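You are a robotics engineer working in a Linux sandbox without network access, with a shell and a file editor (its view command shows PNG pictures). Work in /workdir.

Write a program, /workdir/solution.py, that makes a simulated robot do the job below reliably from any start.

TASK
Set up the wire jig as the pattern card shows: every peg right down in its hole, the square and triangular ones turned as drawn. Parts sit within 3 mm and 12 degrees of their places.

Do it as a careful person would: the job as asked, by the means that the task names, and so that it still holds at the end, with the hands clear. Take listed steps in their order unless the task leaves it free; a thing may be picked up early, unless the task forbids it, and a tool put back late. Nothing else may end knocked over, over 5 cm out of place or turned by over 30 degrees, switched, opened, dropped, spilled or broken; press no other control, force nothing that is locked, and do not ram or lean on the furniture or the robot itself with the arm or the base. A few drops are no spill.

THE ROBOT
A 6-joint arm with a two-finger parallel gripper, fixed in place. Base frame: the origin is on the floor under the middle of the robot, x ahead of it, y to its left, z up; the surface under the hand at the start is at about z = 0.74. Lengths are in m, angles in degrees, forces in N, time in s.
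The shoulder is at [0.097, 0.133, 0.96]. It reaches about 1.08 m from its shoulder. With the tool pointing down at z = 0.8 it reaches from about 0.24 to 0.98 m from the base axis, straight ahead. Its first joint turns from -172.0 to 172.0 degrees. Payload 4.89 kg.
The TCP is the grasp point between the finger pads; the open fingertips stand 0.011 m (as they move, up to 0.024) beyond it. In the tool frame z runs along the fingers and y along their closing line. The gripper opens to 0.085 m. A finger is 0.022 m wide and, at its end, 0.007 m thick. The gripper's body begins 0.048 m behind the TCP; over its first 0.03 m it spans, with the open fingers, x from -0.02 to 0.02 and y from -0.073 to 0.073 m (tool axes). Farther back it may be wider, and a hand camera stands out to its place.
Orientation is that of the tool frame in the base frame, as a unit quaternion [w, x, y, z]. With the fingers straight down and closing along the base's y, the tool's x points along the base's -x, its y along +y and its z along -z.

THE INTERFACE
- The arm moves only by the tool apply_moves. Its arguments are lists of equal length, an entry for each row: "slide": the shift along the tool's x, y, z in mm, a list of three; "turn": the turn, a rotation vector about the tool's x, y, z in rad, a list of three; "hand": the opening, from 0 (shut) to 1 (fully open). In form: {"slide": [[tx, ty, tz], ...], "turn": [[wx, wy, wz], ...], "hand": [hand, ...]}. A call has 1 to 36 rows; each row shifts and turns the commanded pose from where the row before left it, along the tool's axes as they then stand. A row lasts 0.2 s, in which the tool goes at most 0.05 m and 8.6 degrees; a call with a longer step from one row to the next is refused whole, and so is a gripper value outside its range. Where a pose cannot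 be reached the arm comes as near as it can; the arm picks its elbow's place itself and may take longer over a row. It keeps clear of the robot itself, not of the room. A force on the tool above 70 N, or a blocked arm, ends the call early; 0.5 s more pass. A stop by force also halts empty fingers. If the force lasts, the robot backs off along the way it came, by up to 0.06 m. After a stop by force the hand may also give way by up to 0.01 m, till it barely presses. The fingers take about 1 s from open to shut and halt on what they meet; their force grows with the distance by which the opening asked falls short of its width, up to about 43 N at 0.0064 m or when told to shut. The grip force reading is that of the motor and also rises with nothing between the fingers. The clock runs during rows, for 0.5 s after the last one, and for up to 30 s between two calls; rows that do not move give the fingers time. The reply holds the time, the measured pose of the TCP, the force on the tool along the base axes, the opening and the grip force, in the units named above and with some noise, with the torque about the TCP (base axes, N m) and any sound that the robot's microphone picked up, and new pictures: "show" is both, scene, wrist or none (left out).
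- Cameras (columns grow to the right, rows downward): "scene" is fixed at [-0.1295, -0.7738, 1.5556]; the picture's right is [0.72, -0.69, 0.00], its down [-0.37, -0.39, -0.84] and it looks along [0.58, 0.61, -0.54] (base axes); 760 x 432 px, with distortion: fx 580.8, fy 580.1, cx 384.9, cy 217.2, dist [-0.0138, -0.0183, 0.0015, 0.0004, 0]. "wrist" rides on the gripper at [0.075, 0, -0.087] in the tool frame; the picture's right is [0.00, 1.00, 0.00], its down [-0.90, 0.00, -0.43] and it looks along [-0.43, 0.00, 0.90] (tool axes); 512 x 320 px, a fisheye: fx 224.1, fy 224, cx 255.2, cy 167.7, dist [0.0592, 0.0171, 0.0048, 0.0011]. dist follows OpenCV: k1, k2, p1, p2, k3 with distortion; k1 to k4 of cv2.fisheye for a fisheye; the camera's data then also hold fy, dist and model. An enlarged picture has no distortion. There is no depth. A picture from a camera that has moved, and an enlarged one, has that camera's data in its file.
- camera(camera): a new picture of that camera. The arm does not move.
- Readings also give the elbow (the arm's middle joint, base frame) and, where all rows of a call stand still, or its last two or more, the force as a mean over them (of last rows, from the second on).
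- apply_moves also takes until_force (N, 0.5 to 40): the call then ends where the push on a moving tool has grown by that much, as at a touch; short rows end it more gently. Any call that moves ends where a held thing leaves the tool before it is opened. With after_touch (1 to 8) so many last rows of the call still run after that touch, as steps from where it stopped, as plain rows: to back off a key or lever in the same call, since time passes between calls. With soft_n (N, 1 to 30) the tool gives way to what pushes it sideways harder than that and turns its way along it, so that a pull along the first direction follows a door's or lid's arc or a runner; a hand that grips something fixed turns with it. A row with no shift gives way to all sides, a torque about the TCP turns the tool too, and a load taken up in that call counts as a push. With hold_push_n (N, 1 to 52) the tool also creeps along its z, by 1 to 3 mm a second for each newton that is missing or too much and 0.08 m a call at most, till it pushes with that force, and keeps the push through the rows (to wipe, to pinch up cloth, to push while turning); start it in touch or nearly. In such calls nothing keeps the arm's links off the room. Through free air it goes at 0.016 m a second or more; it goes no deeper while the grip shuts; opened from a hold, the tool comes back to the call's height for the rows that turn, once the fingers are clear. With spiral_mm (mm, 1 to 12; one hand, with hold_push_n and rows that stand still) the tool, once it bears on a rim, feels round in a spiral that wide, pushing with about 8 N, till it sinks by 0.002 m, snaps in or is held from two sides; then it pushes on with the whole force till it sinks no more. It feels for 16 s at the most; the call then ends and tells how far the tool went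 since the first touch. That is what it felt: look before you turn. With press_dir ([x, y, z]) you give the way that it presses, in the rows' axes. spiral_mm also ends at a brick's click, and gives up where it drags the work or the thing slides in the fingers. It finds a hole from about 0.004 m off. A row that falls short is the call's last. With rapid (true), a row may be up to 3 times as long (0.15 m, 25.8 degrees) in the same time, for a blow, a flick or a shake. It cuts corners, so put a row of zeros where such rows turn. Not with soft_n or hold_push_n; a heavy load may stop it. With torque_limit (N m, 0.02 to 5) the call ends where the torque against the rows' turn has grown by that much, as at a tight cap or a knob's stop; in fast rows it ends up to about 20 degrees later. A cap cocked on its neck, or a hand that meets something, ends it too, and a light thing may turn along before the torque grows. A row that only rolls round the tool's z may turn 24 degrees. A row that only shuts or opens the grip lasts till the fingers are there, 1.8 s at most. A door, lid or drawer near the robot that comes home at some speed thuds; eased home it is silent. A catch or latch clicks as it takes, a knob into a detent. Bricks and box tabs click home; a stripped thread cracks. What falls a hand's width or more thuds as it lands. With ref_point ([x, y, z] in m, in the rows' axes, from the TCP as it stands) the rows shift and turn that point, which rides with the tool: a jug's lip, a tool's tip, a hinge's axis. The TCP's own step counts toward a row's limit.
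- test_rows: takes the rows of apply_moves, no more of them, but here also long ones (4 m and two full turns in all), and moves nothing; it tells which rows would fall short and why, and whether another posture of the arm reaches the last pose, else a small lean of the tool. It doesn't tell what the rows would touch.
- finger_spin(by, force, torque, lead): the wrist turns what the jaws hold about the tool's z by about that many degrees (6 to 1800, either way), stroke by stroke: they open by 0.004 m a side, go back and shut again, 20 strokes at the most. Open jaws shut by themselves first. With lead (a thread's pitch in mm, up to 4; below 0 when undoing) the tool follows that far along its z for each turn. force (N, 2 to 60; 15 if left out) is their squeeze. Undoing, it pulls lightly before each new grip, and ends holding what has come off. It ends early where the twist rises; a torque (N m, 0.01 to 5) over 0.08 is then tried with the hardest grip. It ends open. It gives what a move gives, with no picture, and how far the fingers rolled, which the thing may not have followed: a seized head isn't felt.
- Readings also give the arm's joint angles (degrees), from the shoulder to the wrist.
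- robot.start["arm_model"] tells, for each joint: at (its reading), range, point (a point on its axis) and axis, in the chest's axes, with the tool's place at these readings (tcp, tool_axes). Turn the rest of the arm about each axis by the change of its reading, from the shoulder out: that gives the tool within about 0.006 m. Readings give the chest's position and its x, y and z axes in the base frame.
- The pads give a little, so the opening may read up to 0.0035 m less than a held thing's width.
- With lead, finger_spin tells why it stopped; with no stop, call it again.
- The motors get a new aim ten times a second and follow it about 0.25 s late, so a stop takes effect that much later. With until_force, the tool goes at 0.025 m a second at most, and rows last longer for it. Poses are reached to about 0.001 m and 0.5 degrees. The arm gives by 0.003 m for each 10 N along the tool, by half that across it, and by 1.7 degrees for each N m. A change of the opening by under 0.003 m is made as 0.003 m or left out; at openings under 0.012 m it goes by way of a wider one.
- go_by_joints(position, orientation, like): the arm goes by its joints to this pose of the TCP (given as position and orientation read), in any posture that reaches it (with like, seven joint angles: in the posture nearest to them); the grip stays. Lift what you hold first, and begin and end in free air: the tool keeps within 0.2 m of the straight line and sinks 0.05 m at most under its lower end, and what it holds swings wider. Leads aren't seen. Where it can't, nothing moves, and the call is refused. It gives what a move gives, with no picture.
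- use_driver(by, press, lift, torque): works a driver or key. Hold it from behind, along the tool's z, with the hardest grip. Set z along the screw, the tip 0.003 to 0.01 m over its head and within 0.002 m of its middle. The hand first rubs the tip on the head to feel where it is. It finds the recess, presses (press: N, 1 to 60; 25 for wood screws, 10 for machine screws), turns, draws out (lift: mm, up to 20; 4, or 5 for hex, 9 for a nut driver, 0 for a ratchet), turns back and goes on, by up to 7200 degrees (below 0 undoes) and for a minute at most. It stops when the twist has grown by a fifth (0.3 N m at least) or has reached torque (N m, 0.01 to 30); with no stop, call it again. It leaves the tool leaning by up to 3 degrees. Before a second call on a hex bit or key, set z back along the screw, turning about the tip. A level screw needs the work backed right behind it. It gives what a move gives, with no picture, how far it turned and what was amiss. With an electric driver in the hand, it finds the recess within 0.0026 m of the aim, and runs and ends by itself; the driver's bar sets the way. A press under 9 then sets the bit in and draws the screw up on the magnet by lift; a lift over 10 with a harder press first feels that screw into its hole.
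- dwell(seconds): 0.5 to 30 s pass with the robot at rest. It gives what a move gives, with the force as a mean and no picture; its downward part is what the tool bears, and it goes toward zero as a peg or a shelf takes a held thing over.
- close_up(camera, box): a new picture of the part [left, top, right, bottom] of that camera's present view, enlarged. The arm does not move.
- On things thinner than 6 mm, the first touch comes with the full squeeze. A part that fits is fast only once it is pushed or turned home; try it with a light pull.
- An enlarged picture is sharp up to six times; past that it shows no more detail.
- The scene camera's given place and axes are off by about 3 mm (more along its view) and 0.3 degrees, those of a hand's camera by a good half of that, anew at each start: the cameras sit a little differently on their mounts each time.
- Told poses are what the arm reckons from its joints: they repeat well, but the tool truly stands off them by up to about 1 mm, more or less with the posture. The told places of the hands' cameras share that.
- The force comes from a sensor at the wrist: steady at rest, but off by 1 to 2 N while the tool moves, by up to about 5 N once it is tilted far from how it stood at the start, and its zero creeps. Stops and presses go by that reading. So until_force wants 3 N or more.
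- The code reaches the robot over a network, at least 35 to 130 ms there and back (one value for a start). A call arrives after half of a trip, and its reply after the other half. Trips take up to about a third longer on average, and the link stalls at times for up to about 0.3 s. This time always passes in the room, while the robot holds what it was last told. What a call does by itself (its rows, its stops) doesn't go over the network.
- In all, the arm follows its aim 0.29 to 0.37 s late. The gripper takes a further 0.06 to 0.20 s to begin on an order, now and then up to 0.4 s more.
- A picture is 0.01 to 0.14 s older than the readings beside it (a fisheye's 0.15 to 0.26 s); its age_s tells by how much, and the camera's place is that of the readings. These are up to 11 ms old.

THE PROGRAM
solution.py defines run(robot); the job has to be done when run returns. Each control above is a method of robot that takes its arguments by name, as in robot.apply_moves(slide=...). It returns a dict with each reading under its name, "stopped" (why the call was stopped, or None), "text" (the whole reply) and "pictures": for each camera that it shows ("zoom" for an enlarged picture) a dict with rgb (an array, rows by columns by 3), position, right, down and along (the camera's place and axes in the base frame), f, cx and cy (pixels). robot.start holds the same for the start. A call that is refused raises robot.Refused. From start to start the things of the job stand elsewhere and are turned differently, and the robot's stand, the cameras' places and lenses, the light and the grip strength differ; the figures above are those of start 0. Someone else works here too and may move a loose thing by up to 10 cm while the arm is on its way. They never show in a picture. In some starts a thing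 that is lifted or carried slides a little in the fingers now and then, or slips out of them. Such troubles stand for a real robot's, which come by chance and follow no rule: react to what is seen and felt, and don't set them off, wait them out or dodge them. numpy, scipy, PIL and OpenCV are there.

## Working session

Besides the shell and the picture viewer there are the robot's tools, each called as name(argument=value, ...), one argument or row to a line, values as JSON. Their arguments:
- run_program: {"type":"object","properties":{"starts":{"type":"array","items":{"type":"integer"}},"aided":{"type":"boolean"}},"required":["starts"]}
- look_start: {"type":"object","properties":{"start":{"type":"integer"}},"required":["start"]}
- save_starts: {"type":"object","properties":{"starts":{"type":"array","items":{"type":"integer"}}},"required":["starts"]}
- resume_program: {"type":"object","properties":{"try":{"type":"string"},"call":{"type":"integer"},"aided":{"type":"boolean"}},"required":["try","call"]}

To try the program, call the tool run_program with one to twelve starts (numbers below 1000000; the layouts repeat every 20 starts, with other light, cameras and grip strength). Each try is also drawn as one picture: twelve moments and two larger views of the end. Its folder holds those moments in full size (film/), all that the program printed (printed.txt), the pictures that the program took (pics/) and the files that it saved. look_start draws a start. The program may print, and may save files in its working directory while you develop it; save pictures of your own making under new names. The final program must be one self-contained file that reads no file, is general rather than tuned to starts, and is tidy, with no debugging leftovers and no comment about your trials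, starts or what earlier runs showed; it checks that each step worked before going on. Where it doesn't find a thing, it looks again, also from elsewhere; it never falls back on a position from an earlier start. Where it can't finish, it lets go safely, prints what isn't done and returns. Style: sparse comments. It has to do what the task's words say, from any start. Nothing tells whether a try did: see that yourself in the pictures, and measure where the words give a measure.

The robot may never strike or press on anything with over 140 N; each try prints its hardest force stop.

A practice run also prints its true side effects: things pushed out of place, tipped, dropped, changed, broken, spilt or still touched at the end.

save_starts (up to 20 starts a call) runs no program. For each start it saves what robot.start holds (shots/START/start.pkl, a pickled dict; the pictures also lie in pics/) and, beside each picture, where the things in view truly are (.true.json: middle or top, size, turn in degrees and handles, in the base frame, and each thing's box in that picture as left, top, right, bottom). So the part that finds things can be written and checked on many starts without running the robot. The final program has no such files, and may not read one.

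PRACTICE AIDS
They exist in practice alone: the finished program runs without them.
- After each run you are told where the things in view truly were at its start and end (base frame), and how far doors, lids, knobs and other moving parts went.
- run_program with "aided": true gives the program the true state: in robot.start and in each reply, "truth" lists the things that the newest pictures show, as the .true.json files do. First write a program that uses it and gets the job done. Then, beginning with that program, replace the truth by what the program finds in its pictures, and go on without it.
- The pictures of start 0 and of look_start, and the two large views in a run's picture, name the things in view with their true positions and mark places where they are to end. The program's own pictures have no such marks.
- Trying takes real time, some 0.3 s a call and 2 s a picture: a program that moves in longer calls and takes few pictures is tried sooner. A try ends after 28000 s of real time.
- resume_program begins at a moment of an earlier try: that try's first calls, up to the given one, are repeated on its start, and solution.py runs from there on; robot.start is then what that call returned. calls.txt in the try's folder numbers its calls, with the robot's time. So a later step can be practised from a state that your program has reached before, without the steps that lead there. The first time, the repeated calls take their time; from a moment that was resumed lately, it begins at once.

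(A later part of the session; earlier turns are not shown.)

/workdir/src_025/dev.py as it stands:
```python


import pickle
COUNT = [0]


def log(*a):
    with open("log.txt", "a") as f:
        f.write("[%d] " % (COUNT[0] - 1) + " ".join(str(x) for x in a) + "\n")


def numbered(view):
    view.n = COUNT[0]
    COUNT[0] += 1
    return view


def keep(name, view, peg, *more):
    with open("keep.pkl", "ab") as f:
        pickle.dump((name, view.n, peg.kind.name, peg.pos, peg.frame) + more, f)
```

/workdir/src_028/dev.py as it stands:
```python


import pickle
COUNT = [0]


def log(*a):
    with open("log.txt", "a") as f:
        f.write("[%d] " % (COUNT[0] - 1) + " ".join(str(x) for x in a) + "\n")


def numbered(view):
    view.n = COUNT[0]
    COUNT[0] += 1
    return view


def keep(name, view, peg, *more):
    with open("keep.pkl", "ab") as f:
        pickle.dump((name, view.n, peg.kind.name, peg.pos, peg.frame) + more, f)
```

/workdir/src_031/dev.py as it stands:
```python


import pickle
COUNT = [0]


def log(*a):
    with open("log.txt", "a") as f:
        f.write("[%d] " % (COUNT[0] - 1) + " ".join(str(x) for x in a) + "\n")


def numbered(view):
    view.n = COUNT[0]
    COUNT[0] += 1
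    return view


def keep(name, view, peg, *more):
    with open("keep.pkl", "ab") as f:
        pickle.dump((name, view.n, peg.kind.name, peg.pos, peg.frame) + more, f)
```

resume_program(
  try="033_start75",
  call=759,
)

```text
start 75: the program ran to its end; ended at 1111 s after 21 calls; force stops 0; side effects: peg triangle is still touched; picture: runs/034_start75/film.png
truly, at the start (base frame, m): large round peg middle [0.725, -0.31, 0.769], turned -90.0 degrees; medium round peg middle [0.725, 0.08, 0.769], turned -90.0 degrees; medium round peg middle [0.849, -0.231, 0.767], turned 158.0 degrees; medium round peg middle [0.67, 0.18, 0.769], turned -90.0 degrees; square peg middle [0.673, 0.03, 0.76], turned 11.0 degrees; square peg middle [0.725, -0.36, 0.769], turned -45.0 degrees; triangular peg middle [0.722, 0.129, 0.769], turned -60.0 degrees; small round peg middle [0.67, -0.26, 0.769], turned -90.0 degrees; small round peg middle [0.78, 0.08, 0.769], turned -90.0 degrees; small round peg middle [0.67, -0.31, 0.769], turned -90.0 degrees; small round peg middle [0.67, 0.13, 0.769], turned -90.0 degrees; small round peg middle [0.78, -0.31, 0.769], turned -90.0 degrees; small round peg middle [0.725, 0.18, 0.769], turned -90.0 degrees
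truly, at the end (base frame, m): large round peg middle [0.725, -0.089, 0.773], turned -59.0 degrees; medium round peg middle [0.707, -0.036, 0.773], turned -59.0 degrees; square peg middle [0.761, -0.126, 0.773], turned -179.0 degrees; triangular peg middle [0.652, 0.026, 0.757], turned 0.0 degrees; small round peg middle [0.671, -0.053, 0.773], turned 1.0 degrees; small round peg middle [0.779, -0.017, 0.773], turned -90.0 degrees; small round peg middle [0.779, -0.161, 0.773], turned -90.0 degrees; small round peg middle [0.743, -0.017, 0.773], turned -90.0 degrees; steel peg plate middle [0.725, -0.09, 0.76], turned -90.0 degrees; grey project board middle [0.725, -0.09, 0.752], turned -90.0 degrees; pattern card middle [1.0, -0.112, 0.873], turned -90.0 degrees
```

```bash
cd /workdir && grep -v apply runs/034_start75/log.txt
```

```text
[-1] 0.3 [([701.2, 775.6], [1.0, -0.2, -2.2]), ([697.9, 775.8], [1.5, -0.6, -2.1]), ([694.2, 776.4], [2.1, -0.8, -0.5]), ([690.2, 776.1], [2.7, 0.0, 0.4])]
[-1] 1.5 [([686.0, 777.5], [1.5, -0.5, -1.7]), ([682.0, 777.9], [2.3, -0.9, -0.3]), ([678.8, 777.3], [3.1, -1.1, 0.5]), ([673.8, 777.4], [2.5, -0.2, 0.3])]
[-1] 4 [([669.9, 780.0], [1.7, -0.8, -0.7]), ([666.2, 780.3], [3.1, -0.6, -0.4]), ([663.1, 780.6], [3.3, -1.0, 0.6]), ([659.6, 780.8], [2.9, -0.1, 0.9])]
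[-1] 8 [([655.0, 783.9], [2.1, 0.4, -1.9]), ([651.2, 784.4], [3.0, -0.1, 0.6]), ([647.1, 784.4], [3.4, 0.5, 0.9]), ([643.6, 784.5], [3.8, -1.3, 1.8])]
```

```bash
cd /workdir; wc -l src/*.py; cat build.py; cat x_resume.py; cat x_push.py
```

```text
   21 src/dev.py
  216 src/p1_vision.py
  231 src/p2_pegs.py
  381 src/p3_plan.py
  124 src/p4_arm.py
  425 src/p5_job.py
 1398 total
import sys
parts=[open(f'src/{n}.py').read() for n in ('p1_vision','p2_pegs','p3_plan','p4_arm','p5_job')]
s=''.join(parts)
if len(sys.argv)>1 and sys.argv[1]=='final':
    s=''.join(l for l in s.splitlines(True) if '# dbg' not in l)
else:
    s+=open('src/dev.py').read()
    for extra in sys.argv[1:]: s+=open(extra).read()
open('solution.py','w').write(s)
print(len(s.splitlines()),'lines')


_run = run
def run(robot):
    if "wrist" not in (robot.start.get("pictures") or {}):
        robot.start = robot.apply_moves(slide=[STILL], turn=[STILL], hand=[0.6], show="wrist")
    _run(robot)


def run(robot):
    robot.start = robot.apply_moves(slide=[STILL], turn=[STILL], hand=[0.032 / FULL_GAP], show="wrist")
    arm = Arm(robot); arm.opening = 0.032
    z0 = 0.7755
    for h in (0.3, 1.5, 4, 8):
        arm.go(arm.aim.at_height(z0 + h * MM))
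        out = []
        for _ in range(4):
            s, t, f = arm.rows([arm.aim.shifted(np.array([-0.004, 0, 0]))], 0.002, 7.5)
            r = robot.apply_moves(slide=s, turn=t, hand=[0.032 / FULL_GAP] * len(s)); arm.read(r)
            arm.aim = arm.aim.shifted(np.array([-0.004, 0, 0]))
            out.append(((arm.pos[[0, 2]] * 1000).round(1).tolist(), r["ft_force"]))
        log(h, out)
```

```bash
cd /workdir; cat src/p5_job.py
```

```text
def slot_name(slot):
    return f"{chr(ord('A') + slot[1])}{slot[0] + 1}"


class Job:
    def __init__(self, robot):
        self.arm, self.bench = Arm(robot), None
        self.setbacks = (Setback, robot.Refused, ArithmeticError, LookupError, ValueError, cv2.error)
        self.pattern, self.seated = {}, {}
        self.loose, self.tried, self.failed = [], [], []

    def rise(self):
        if self.arm.pos[2] < CRUISE - 3 * MM:
            self.arm.go(self.arm.aim.at_height(CRUISE), step=0.015)

    def travel(self, pose, rest=0):
        self.rise()
        goal = pose.at_height(max(pose.pos[2], CRUISE))
        path = [self.arm.aim.upright()] * int(abs(self.arm.aim.tilt) > 25) + [goal.upright()] * int(abs(goal.tilt) > 25)
        self.arm.go(*path, goal, step=0.03 if self.arm.holding else 0.045, rest=rest)

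    def look(self, point, radius, yaw=0.0, side=0.0, height=0.07, ahead=0.018, tilt=0.0):
        self.travel(Pose(point + rot_z(yaw) @ rot_y(-tilt) @ (ahead, side, height), yaw, tilt), rest=2)
        return self.arm.zoom(point, radius)

    def find_plate(self, near):
        """The plate's middle and turn, and the view of its holes that gave them."""
        for x, y in product((0, -0.15, 0.15), (0, -0.2, 0.2)):
            point = near + (x, y, 0)
            for _ in range(3):
                view = self.look(point, 0.18, height=0.27, ahead=0.04)
                dots = dark_dots(view, point, np.eye(3), HOLE_D, 0.3)
                found, slots = find_grid(view.cast(dots, point)[:, :2], PITCH)
                log("plate holes", len(dots), len(slots))  # dbg
                if len(slots) < 12:
                    break
                holes, grid = view.cast(dots[found], point), grid_points(slots, PITCH)
                ratio, middle = np.polyfit(grid[:, 0] + 1j * grid[:, 1], holes[:, 0] + 1j * holes[:, 1], 1)
                if abs(abs(ratio) - 1) > 0.1:
                    break
                if is_whole_grid(slots):
                    centre = np.array([middle.real, middle.imag, point[2]])
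                    return centre, np.angle(ratio, deg=True), (view, dots[found], slots)
                point = holes.mean(0)
        raise Setback("the plate was not found")

    def follow_plate(self):
        centre, yaw, _ = self.find_plate(self.bench.centre)
        log("follow", ((centre - self.bench.centre) * 1000).round(2), round(yaw - self.bench.yaw, 2))  # dbg
        if np.linalg.norm(centre - self.bench.centre) > 2 * MM or abs(yaw - self.bench.yaw) > 1:
            self.bench.place_plate(centre, yaw)
            self.seated = {slot: self.goal(slot) for slot in self.seated}

    def calibrate(self):
        """Measures the plate's place and the camera's true mount together, from views of the holes."""
        centre, yaw, sight = self.find_plate(AHEAD)
        self.bench, sights = Bench(centre, yaw), [sight]
        for turn, tilt, side in ((-80, -20, 0), (-80, 20, 0), (0, 0, -0.06), (0, 0, 0.06), (80, 20, 0), (80, -20, 0)):
            frame = Pose(centre, turn, tilt).frame
            line = frame @ self.arm.eye_axes @ rot((np.radians(14), 0, 0))[:, 2]
            self.travel(Pose(centre - 0.225 * line + frame @ ((0, side, 0) - self.arm.eye), turn, tilt), rest=2)
            view = self.arm.zoom(centre, 0.1)
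            dots = dark_dots(view, centre, np.eye(3), HOLE_D, 0.3)
            found, slots = find_grid((view.cast(dots, centre) @ self.bench.frame)[:, :2], PITCH)
            log("cal", len(dots), len(found), self.arm.pos)  # dbg
            if is_whole_grid(slots):
                sights.append((view, dots[found], slots))
        if len(sights) < 5:
            raise Setback("the plate's holes could not be measured")

        def misfit(x):
            errors = [x[:3] / 4, x[3:6] / 6]
            for view, dots, slots in sights:
                view.remount(x[:6] * MM)
                holes = centre + x[6:9] * MM + grid_points(slots, PITCH) @ rot_z(yaw + x[9]).T
                errors.append(((view.project(holes) - dots) / view.scale(holes)[:, None]).ravel() / MM)
            return np.concatenate(errors)

        result = least_squares(misfit, np.zeros(10), loss="soft_l1", f_scale=0.5)
        log("mount", result.x.round(2), "rms", np.std(result.fun).round(3), (centre + result.x[6:9] * MM).round(4), "yaw %.3f" % (yaw + result.x[9]))  # dbg
        if np.median(np.abs(result.fun)) > 0.6:
            raise Setback("the views of the plate do not agree")
        self.arm.mount = result.x[:6] * MM
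        self.bench = Bench(centre + result.x[6:9] * MM, yaw + result.x[9])

    def read_pattern(self):
        """Reads the card till two views agree, and measures its plane from them."""
        bench, readings = self.bench, []
        z = bench.centre[2]
        for side, aim in ((0.12, 0.06), (0, 0.06), (-0.1, -0.05), (0.05, 0), (0.2, 0.15), (-0.2, -0.15)):
            self.travel(Pose(bench.point(0.05, side, z + 0.38), bench.yaw, 24), rest=2)
            point = bench.point(0.27, aim, z + 0.1)
            view = self.arm.zoom(point, 0.19)
            reading = read_card(view, point)
            if reading is None:
                continue
            marks, dots, slots = reading
            for other, sight in readings:
                if marks.keys() == other.keys() and all(
                        kind is other[slot][0] and (not kind.sides or abs(wrap(turn - other[slot][1], kind.period)) < 5)
                        for slot, (kind, turn) in marks.items()):
                    self.pattern = marks
                    bench.card = card_plane([sight, (view, dots, slots)], point)
                    log("card", bench.card[0] - bench.centre, bench.card[1], len(marks))  # dbg
                    return
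            readings.append((marks, (view, dots, slots)))
        raise Setback("the card could not be read")

    def sightings(self, view, point, known):
        found = []
        for kind in KINDS:
            for outline in blobs(view, kind, point, known):
                pos = view.cast(centroid(outline), self.bench.centre)
                pos = view.cast(centroid(outline), UP * (self.bench.floor(pos) + 12 * MM))
                size = np.ptp(outline, axis=0).max() / view.scale(pos)
                if size < 5 * kind.bound and self.bench.card_distance(pos) > 0:
                    found.append((Sighting(kind, pos), view.shows(outline, 1).all()))
        return found

    def survey(self, wide):
        """Lists the pegs that are not in their holes; a wide survey also covers the table round the board."""
        bench, views, found = self.bench, [], []
        for x, y in product((0, -0.2) if wide else (0,), (0.27, 0, -0.27)):
            point = bench.point(x, y, bench.board_z)
            views.append((self.look(point, 0.4 if wide else 0.215, bench.yaw, height=0.28, ahead=0.04), point))
        if bench.board is None or not wide:
            bench.chart([view for view, _ in views])
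            log("chart", [((b.outline - bench.centre[:2]) * 1000).round(0)[::2].tolist() for b in bench.blocks[1:]])  # dbg
        for view, point in views:
            found += [(np.linalg.norm(s.pos - view.pos), s)
                      for s, whole in self.sightings(view, point, self.seated.values())
                      if whole and bench.board.plan_distance(s.pos) < 0.2]
        self.loose = []
        for _, sighting in sorted(found, key=lambda item: item[0]):
            if not self.is_listed(sighting, self.loose):
                self.loose.append(sighting)
        self.loose.sort(key=lambda s: (sum(self.is_listed(s, [t]) for t in self.tried),
                                       bench.floor(s.pos) != bench.centre[2], bench.floor(s.pos), KINDS.index(s.kind)))
        log("survey", len(self.loose), [(s.kind.name[:2], *(s.pos[:2] * 1000).round().astype(int).tolist()) for s in self.loose])  # dbg

    @staticmethod
    def is_listed(sighting, pegs):
        return any(p.kind is sighting.kind and np.linalg.norm((p.pos - sighting.pos)[:2]) < p.kind.bound for p in pegs)

    def with_pin(self, peg, sights):
        """The peg the right way round, by the room at its ends or else by a view that shows one of them."""
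        blocks = self.bench.blocks + [Block(other.points()) for other in self.seated.values()]
        ways = [way for way in (peg, peg.flipped()) if all(block.distance(way.tip) > -1.5 * MM for block in blocks)]
        if len(ways) == 1 and abs(peg.lean - 90) < 10:
            return ways[0]
        view, edge = max(sights, key=lambda sight: abs(sight[0].sight(peg.pos) @ peg.axis))
        if abs(view.sight(peg.pos) @ peg.axis) < 0.45:
            view = self.look(peg.pos, 0.03, wrap(bearing(peg.axis), 180), tilt=20)
            edge = peg_edge(view, peg.kind, peg.pos, 4 * MM, self.seated.values())
            if edge is None:
                raise Setback(f"the end of the {peg.kind.name} peg was not seen")
        return peg.facing(view) if shows_pin(peg, view, edge) else peg.facing(view).flipped()

    def examine(self, kind, point):
        """A peg's pose from two close views; unlisted pegs round it are added to the list."""
        known = list(self.seated.values())
        for yaw in (0, 70, -70):
            inward = np.copysign(0.08, (self.bench.centre - point) @ rot_z(yaw)[:, 1])
            views = [self.look(point, 0.05, yaw, inward), self.look(point, 0.042, yaw)]
            sights = [(view, peg_edge(view, kind, point, 0.02, known)) for view in views]
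            if all(edge is None for _, edge in sights):
                break
            peg = None if any(edge is None for _, edge in sights) else locate_peg(kind, sights)
            if peg is not None and np.linalg.norm(peg.pos - point) < 0.04:
                peg = fit_peg(self.with_pin(peg, sights), sights, RESTING)[0]
                log("peg", kind.name, (peg.pos * 1000).round(1), "lean %.1f" % peg.lean, "pin %.0f" % bearing(-peg.axis), "face %.1f" % bearing(peg.frame[:, 0]), "agree %.2f" % agreement(peg, sights))  # dbg
                keep("peg", views[1], peg)  # dbg
                for sighting, whole in self.sightings(views[1], point, known + [peg]):
                    if whole and not self.is_listed(sighting, self.loose + [peg]):
                        self.loose.append(sighting)
                return self.bench.settled(peg, views[1]), views
            log("  examine failed", yaw, [e is not None for _, e in sights], peg and peg.pos)  # dbg
        raise Setback(f"the {kind.name} peg is not where it was seen")

    def goal(self, slot):
        kind, turn = self.pattern[slot]
        return Peg(kind, self.bench.hole(slot) + UP * HEAD / 2, rot_z(self.bench.yaw + turn))

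    def confirm(self, slots, views):
        """Books as seated those of the slots whose pegs the views show right down and turned as drawn."""
        for view in views:
            view.pos = view.pos - self.bench.hole_shift(view)
        for slot in slots:
            goal = self.goal(slot)
            self.seated.pop(slot, None)
            sights = [(view, peg_edge(view, goal.kind, goal.pos, 4 * MM, self.seated.values())) for view in views]
            if any(edge is None for _, edge in sights):
                continue
            peg = fit_peg(goal, sights, SEATED)[0]
            error = peg.pos - goal.pos
            turn = wrap(bearing(peg.frame[:, 0]) - bearing(goal.frame[:, 0]), goal.kind.period)
            log("  seated?", slot_name(slot), (error * 1000).round(1), "lean %.1f turn %.1f agree %.2f" % (peg.lean, turn, agreement(peg, sights)))  # dbg
            placed = np.abs(error[:2]).max() < 1.5 * MM and -2.5 * MM < error[2] < 1.5 * MM
            if (placed and agreement(peg, sights) > 0.45 and (abs(turn) < 6 or not goal.kind.sides)
                    and not all(shows_pin(peg, *sight) for sight in sights)):
                self.seated[slot] = goal
        return all(slot in self.seated for slot in slots)

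    def check_plate(self):
        self.follow_plate()
        if self.seated:
            self.confirm(list(self.seated), [self.look(self.bench.centre, 0.1, self.bench.yaw, side, 0.135, 0.055)
                                             for side in (0.06, -0.06)])

    def open_goals(self, peg):
        goals = [(slot, self.bench.yaw + turn) for slot, (kind, turn) in self.pattern.items()
                 if kind is peg.kind and slot not in self.seated]
        return sorted(goals, key=lambda goal: np.linalg.norm(self.bench.hole(goal[0]) - peg.pos))

    def straddle(self, plan):
        """Lowers the open fingers round a peg, and gives its pose in the tool frame."""
        arm, grip = self.arm, plan.grip
        self.failed.append(grip.pose)
        arm.opening = plan.gap
        self.travel(grip.pose)
        if abs(arm.gap - plan.gap) > 1.5 * MM:
            arm.set_fingers(plan.gap)
        arm.centre_over(grip.pose.pos)
        z = grip.pose.pos[2]
        if grip.height < 3 * MM:
            arm.lower(z + 4 * MM)
            arm.lower(z - grip.height - 3 * MM, 1.5 * MM)
            log("  floor felt at %.1f" % ((arm.pos[2] + grip.height - z) * 1000))  # dbg
            error = arm.pos[2] + grip.height - z
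            arm.go(arm.aim.at_height(arm.pos[2] + grip.height))
        else:
            arm.lower(z)
            error = 0.0
        if arm.pos[2] - z > 3 * MM:
            raise Setback("the fingers met something on the way down")
        return grip.held.out_of(grip.pose.pos + UP * error, grip.pose.frame).within(arm.pos, arm.frame)

    def push(self, plan):
        """Pushes a peg along the board, and tells where it has got to."""
        arm, peg = self.arm, self.straddle(plan)
        arm.move(plan.place.at_height(arm.aim.pos[2]), step=5 * MM, until_force=5)
        return peg.out_of(arm.pos, arm.frame).pos

    def pick(self, plan):
        arm, grip = self.arm, plan.grip
        held = squeezed(self.straddle(plan), grip.skewed)[0]
        arm.shut()
        log("  grip", "gap %.1f of %.1f" % (arm.gap * 1000, grip.width * 1000), (held.pos * 1000).round(1))  # dbg
        if not arm.holding or (abs(arm.gap - grip.width) > 4.5 * MM and not grip.skewed):
            arm.set_fingers(plan.gap)
            raise Setback("the fingers did not close on the peg")
        self.rise()
        self.failed.pop()
        return held

    def look_in_hand(self, gripped, height_felt=False):
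        """The held peg's pose in the tool frame, and the picture it was measured in."""
        arm = self.arm
        guesses = [guess.out_of(arm.pos, arm.frame) for guess in rolled(gripped, arm.gap)]
        view = arm.zoom(guesses[0].pos, 0.034)
        fits = [fit_held_peg(view, guess, arm.frame[:, 1], height_felt) for guess in guesses]
        held = max(fits, key=lambda fit: fit[1])[0].within(arm.pos, arm.frame)
        log("  in hand", ((held.pos - gripped.pos) * 1000).round(2), "pin %.1f" % pin_angle(held), [int(f[1]) for f in fits])  # dbg
        keep("hand", view, guesses[0], arm.frame)  # dbg
        return held, view

    def is_down(self, seat, trust_height):
        """Tells whether the held peg is in its hole: by the height of the hand, or else by feel."""
        return (trust_height and abs(self.arm.pos[2] - seat[2]) < 2.5 * MM) or self.arm.is_pinned()

    def insert(self, plan, gripped):
        """Lets go of the peg only once it is felt to be right down in the hole."""
        arm, pose, hole = self.arm, plan.place, self.bench.hole(plan.slot)
        self.travel(pose, rest=2)
        held, height_felt = self.look_in_hand(gripped)[0], False
        for _ in range(4):
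            pose = seat_pose(held, hole, None, pose.yaw)
            if not can_tilt(pose.tilt):
                break
            hover = pose.shifted(UP * (PIN + 6 * MM))
            if abs(pose.tilt - arm.aim.tilt) > 5:
                self.travel(hover)
            arm.move(hover, step=5 * MM, rest=2, until_force=6)
            held, view = self.look_in_hand(gripped, height_felt)
            if abs(pin_angle(held) + pose.tilt) > 4:
                continue
            seat = hole + self.bench.hole_shift(view) - UP * PIN - arm.frame @ held.tip
            arm.centre_over(seat)
            arm.lower(seat[2] - PIN, 3 * MM)
            log("  down", ((arm.pos - seat) * 1000).round(2))  # dbg
            trust_height = not (height_felt or pose.tilt)
            on_rim = arm.pos[2] - seat[2] > 0.7 * PIN and not height_felt
            down = not on_rim and self.is_down(seat, trust_height)
            if not down:
                arm.feel_for_hole()
                log("  spiral", ((arm.pos - seat) * 1000).round(2))  # dbg
                down = self.is_down(seat, trust_height)
            if down:
                log("  in", ((arm.pos - seat) * 1000).round(2))  # dbg
                arm.set_fingers(plan.gap)
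                return
            log("  no hole", ((arm.pos - seat) * 1000).round(2))  # dbg
            held = gripped = held.out_of((seat[2] + PIN - arm.pos[2]) * arm.frame[2], np.eye(3))
            height_felt = True
            arm.go(arm.aim.shifted(UP * (PIN + 3 * MM)), step=0.012)
        raise Setback(f"the peg did not go into {slot_name(plan.slot)}")

    def set_down(self, pose, gap):
        self.travel(pose)
        self.arm.move(pose.shifted(UP * 0.02), step=5 * MM, until_force=5)
        self.arm.lower(pose.pos[2] - 3 * MM, 2 * MM)
        self.arm.set_fingers(gap)

    def plan(self, peg, goals, without=None, beside=None):
        others = [p for p in [*self.loose, *self.seated.values(), beside] if p not in (peg, without, None)]
        return Planner(self.bench, others, self.arm.reaches).plan(peg, goals, self.failed)

    def make_room(self, peg, goals):
        """Moves a seated neighbour that keeps the hand from a peg to a spare hole far from it."""
        def distance(slot):
            return np.linalg.norm(self.bench.hole(slot) - peg.pos)

        near = sorted((slot for slot in self.seated if distance(slot) < 0.05), key=distance)
        spares = [(slot, None) for slot in sorted(ALL_SLOTS, key=distance, reverse=True)]
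        for slot in sorted(near, key=lambda slot: self.plan(peg, goals, without=self.seated[slot]) is None):
            plan = self.plan(self.seated[slot], spares, beside=peg)
            if plan is not None:
                log("  making room", slot_name(slot), "to", slot_name(plan.slot))  # dbg
                neighbour = self.seated.pop(slot)
                self.insert(plan, self.pick(plan))
                self.loose.append(Sighting(neighbour.kind, self.bench.hole(plan.slot) + UP * HEAD / 2))
                return True
        return False

    def fetch(self, sighting):
        """Brings one peg to its hole, by way of a resting place or a spare hole if it has to be turned up."""
        kind, point = sighting.kind, sighting.pos
        self.loose.remove(sighting)
        for _ in range(7):
            peg, views = self.examine(kind, point)
            goals = self.open_goals(peg)
            if np.linalg.norm(peg.tip - self.goal(goals[0][0]).tip) < 4 * MM and self.confirm([goals[0][0]], views):
                return
            plan = self.plan(peg, goals)
            if plan is None:
                log("  no plan")  # dbg
                if self.make_room(peg, goals):
                    continue
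                self.loose.append(peg)
                return
            log("  plan", "grip yaw %.0f tilt %.0f" % (plan.grip.pose.yaw, plan.grip.pose.tilt), "place yaw %.0f tilt %.0f" % (plan.place.yaw, plan.place.tilt), plan.slot and slot_name(plan.slot), "gap %.1f" % (plan.gap * 1000), "PUSH" * plan.pushed)  # dbg
            if plan.pushed:
                point = self.push(plan)
                continue
            held = self.pick(plan)
            point = held.out_of(plan.place.pos, plan.place.frame).pos
            if plan.slot is None:
                self.set_down(plan.place, plan.gap)
                continue
            self.insert(plan, held)
            if plan.turn is not None and self.confirm([plan.slot], [self.look(point, 0.03, plan.place.yaw)]):
                return
        raise Setback(f"the {kind.name} peg could not be seated")

    def let_go(self):
        """Puts down what the hand still holds, and lifts it clear."""
        if self.arm.holding:
            spot = self.bench.resting_places(self.loose + list(self.seated.values()))[0]
            self.set_down(Pose(spot + UP * FINGERTIP), self.arm.holding + 0.012)
        self.rise()

    def missing(self):
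        return [slot for slot in self.pattern if slot not in self.seated]

    def fill_plate(self, wide):
        self.survey(wide)
        for _ in range(2):
            for sighting in list(self.loose):
                if self.open_goals(sighting):
                    self.tried.append(sighting)
                    self.fetch(sighting)

    def attempt(self, step, *args):
        try:
            step(*args)
            return True
        except self.setbacks as setback:
            print("Setback:", setback)
            log("SETBACK", setback)  # dbg
            return False

    def work(self):
        """Works till the plate is seen to match the card, or till five rounds have brought no progress."""
        if not all(any(self.attempt(step) for _ in range(2)) for step in (self.calibrate, self.read_pattern)):
            return False
        most, idle = 0, 0
        while idle < 5:
            self.attempt(self.fill_plate, idle > 0 and not any(map(self.open_goals, self.loose)))
            if self.attempt(self.let_go) and self.attempt(self.check_plate) and not self.missing():
                return True
            idle = 0 if len(self.seated) > most else idle + 1
            most = max(most, len(self.seated))
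        return False

    def withdraw(self):
        if self.bench is not None:
            self.let_go()
            self.travel(Pose(self.bench.point(-0.1, 0, CRUISE + 0.15)))


def run(robot):
    job = Job(robot)
    done = job.work()
    if not any(job.attempt(job.withdraw) for _ in range(2)):
        print("Not done: the hand may not be clear.")
    if done:
        print(f"All {len(job.pattern)} pegs are in their holes.")
    elif not job.pattern:
        print("Not done: no peg is set.")
    elif job.missing():
        print("Not done: no peg in", ", ".join(slot_name(slot) for slot in job.missing()))
    else:
        print("Not done: the finished plate could not be checked.")
```

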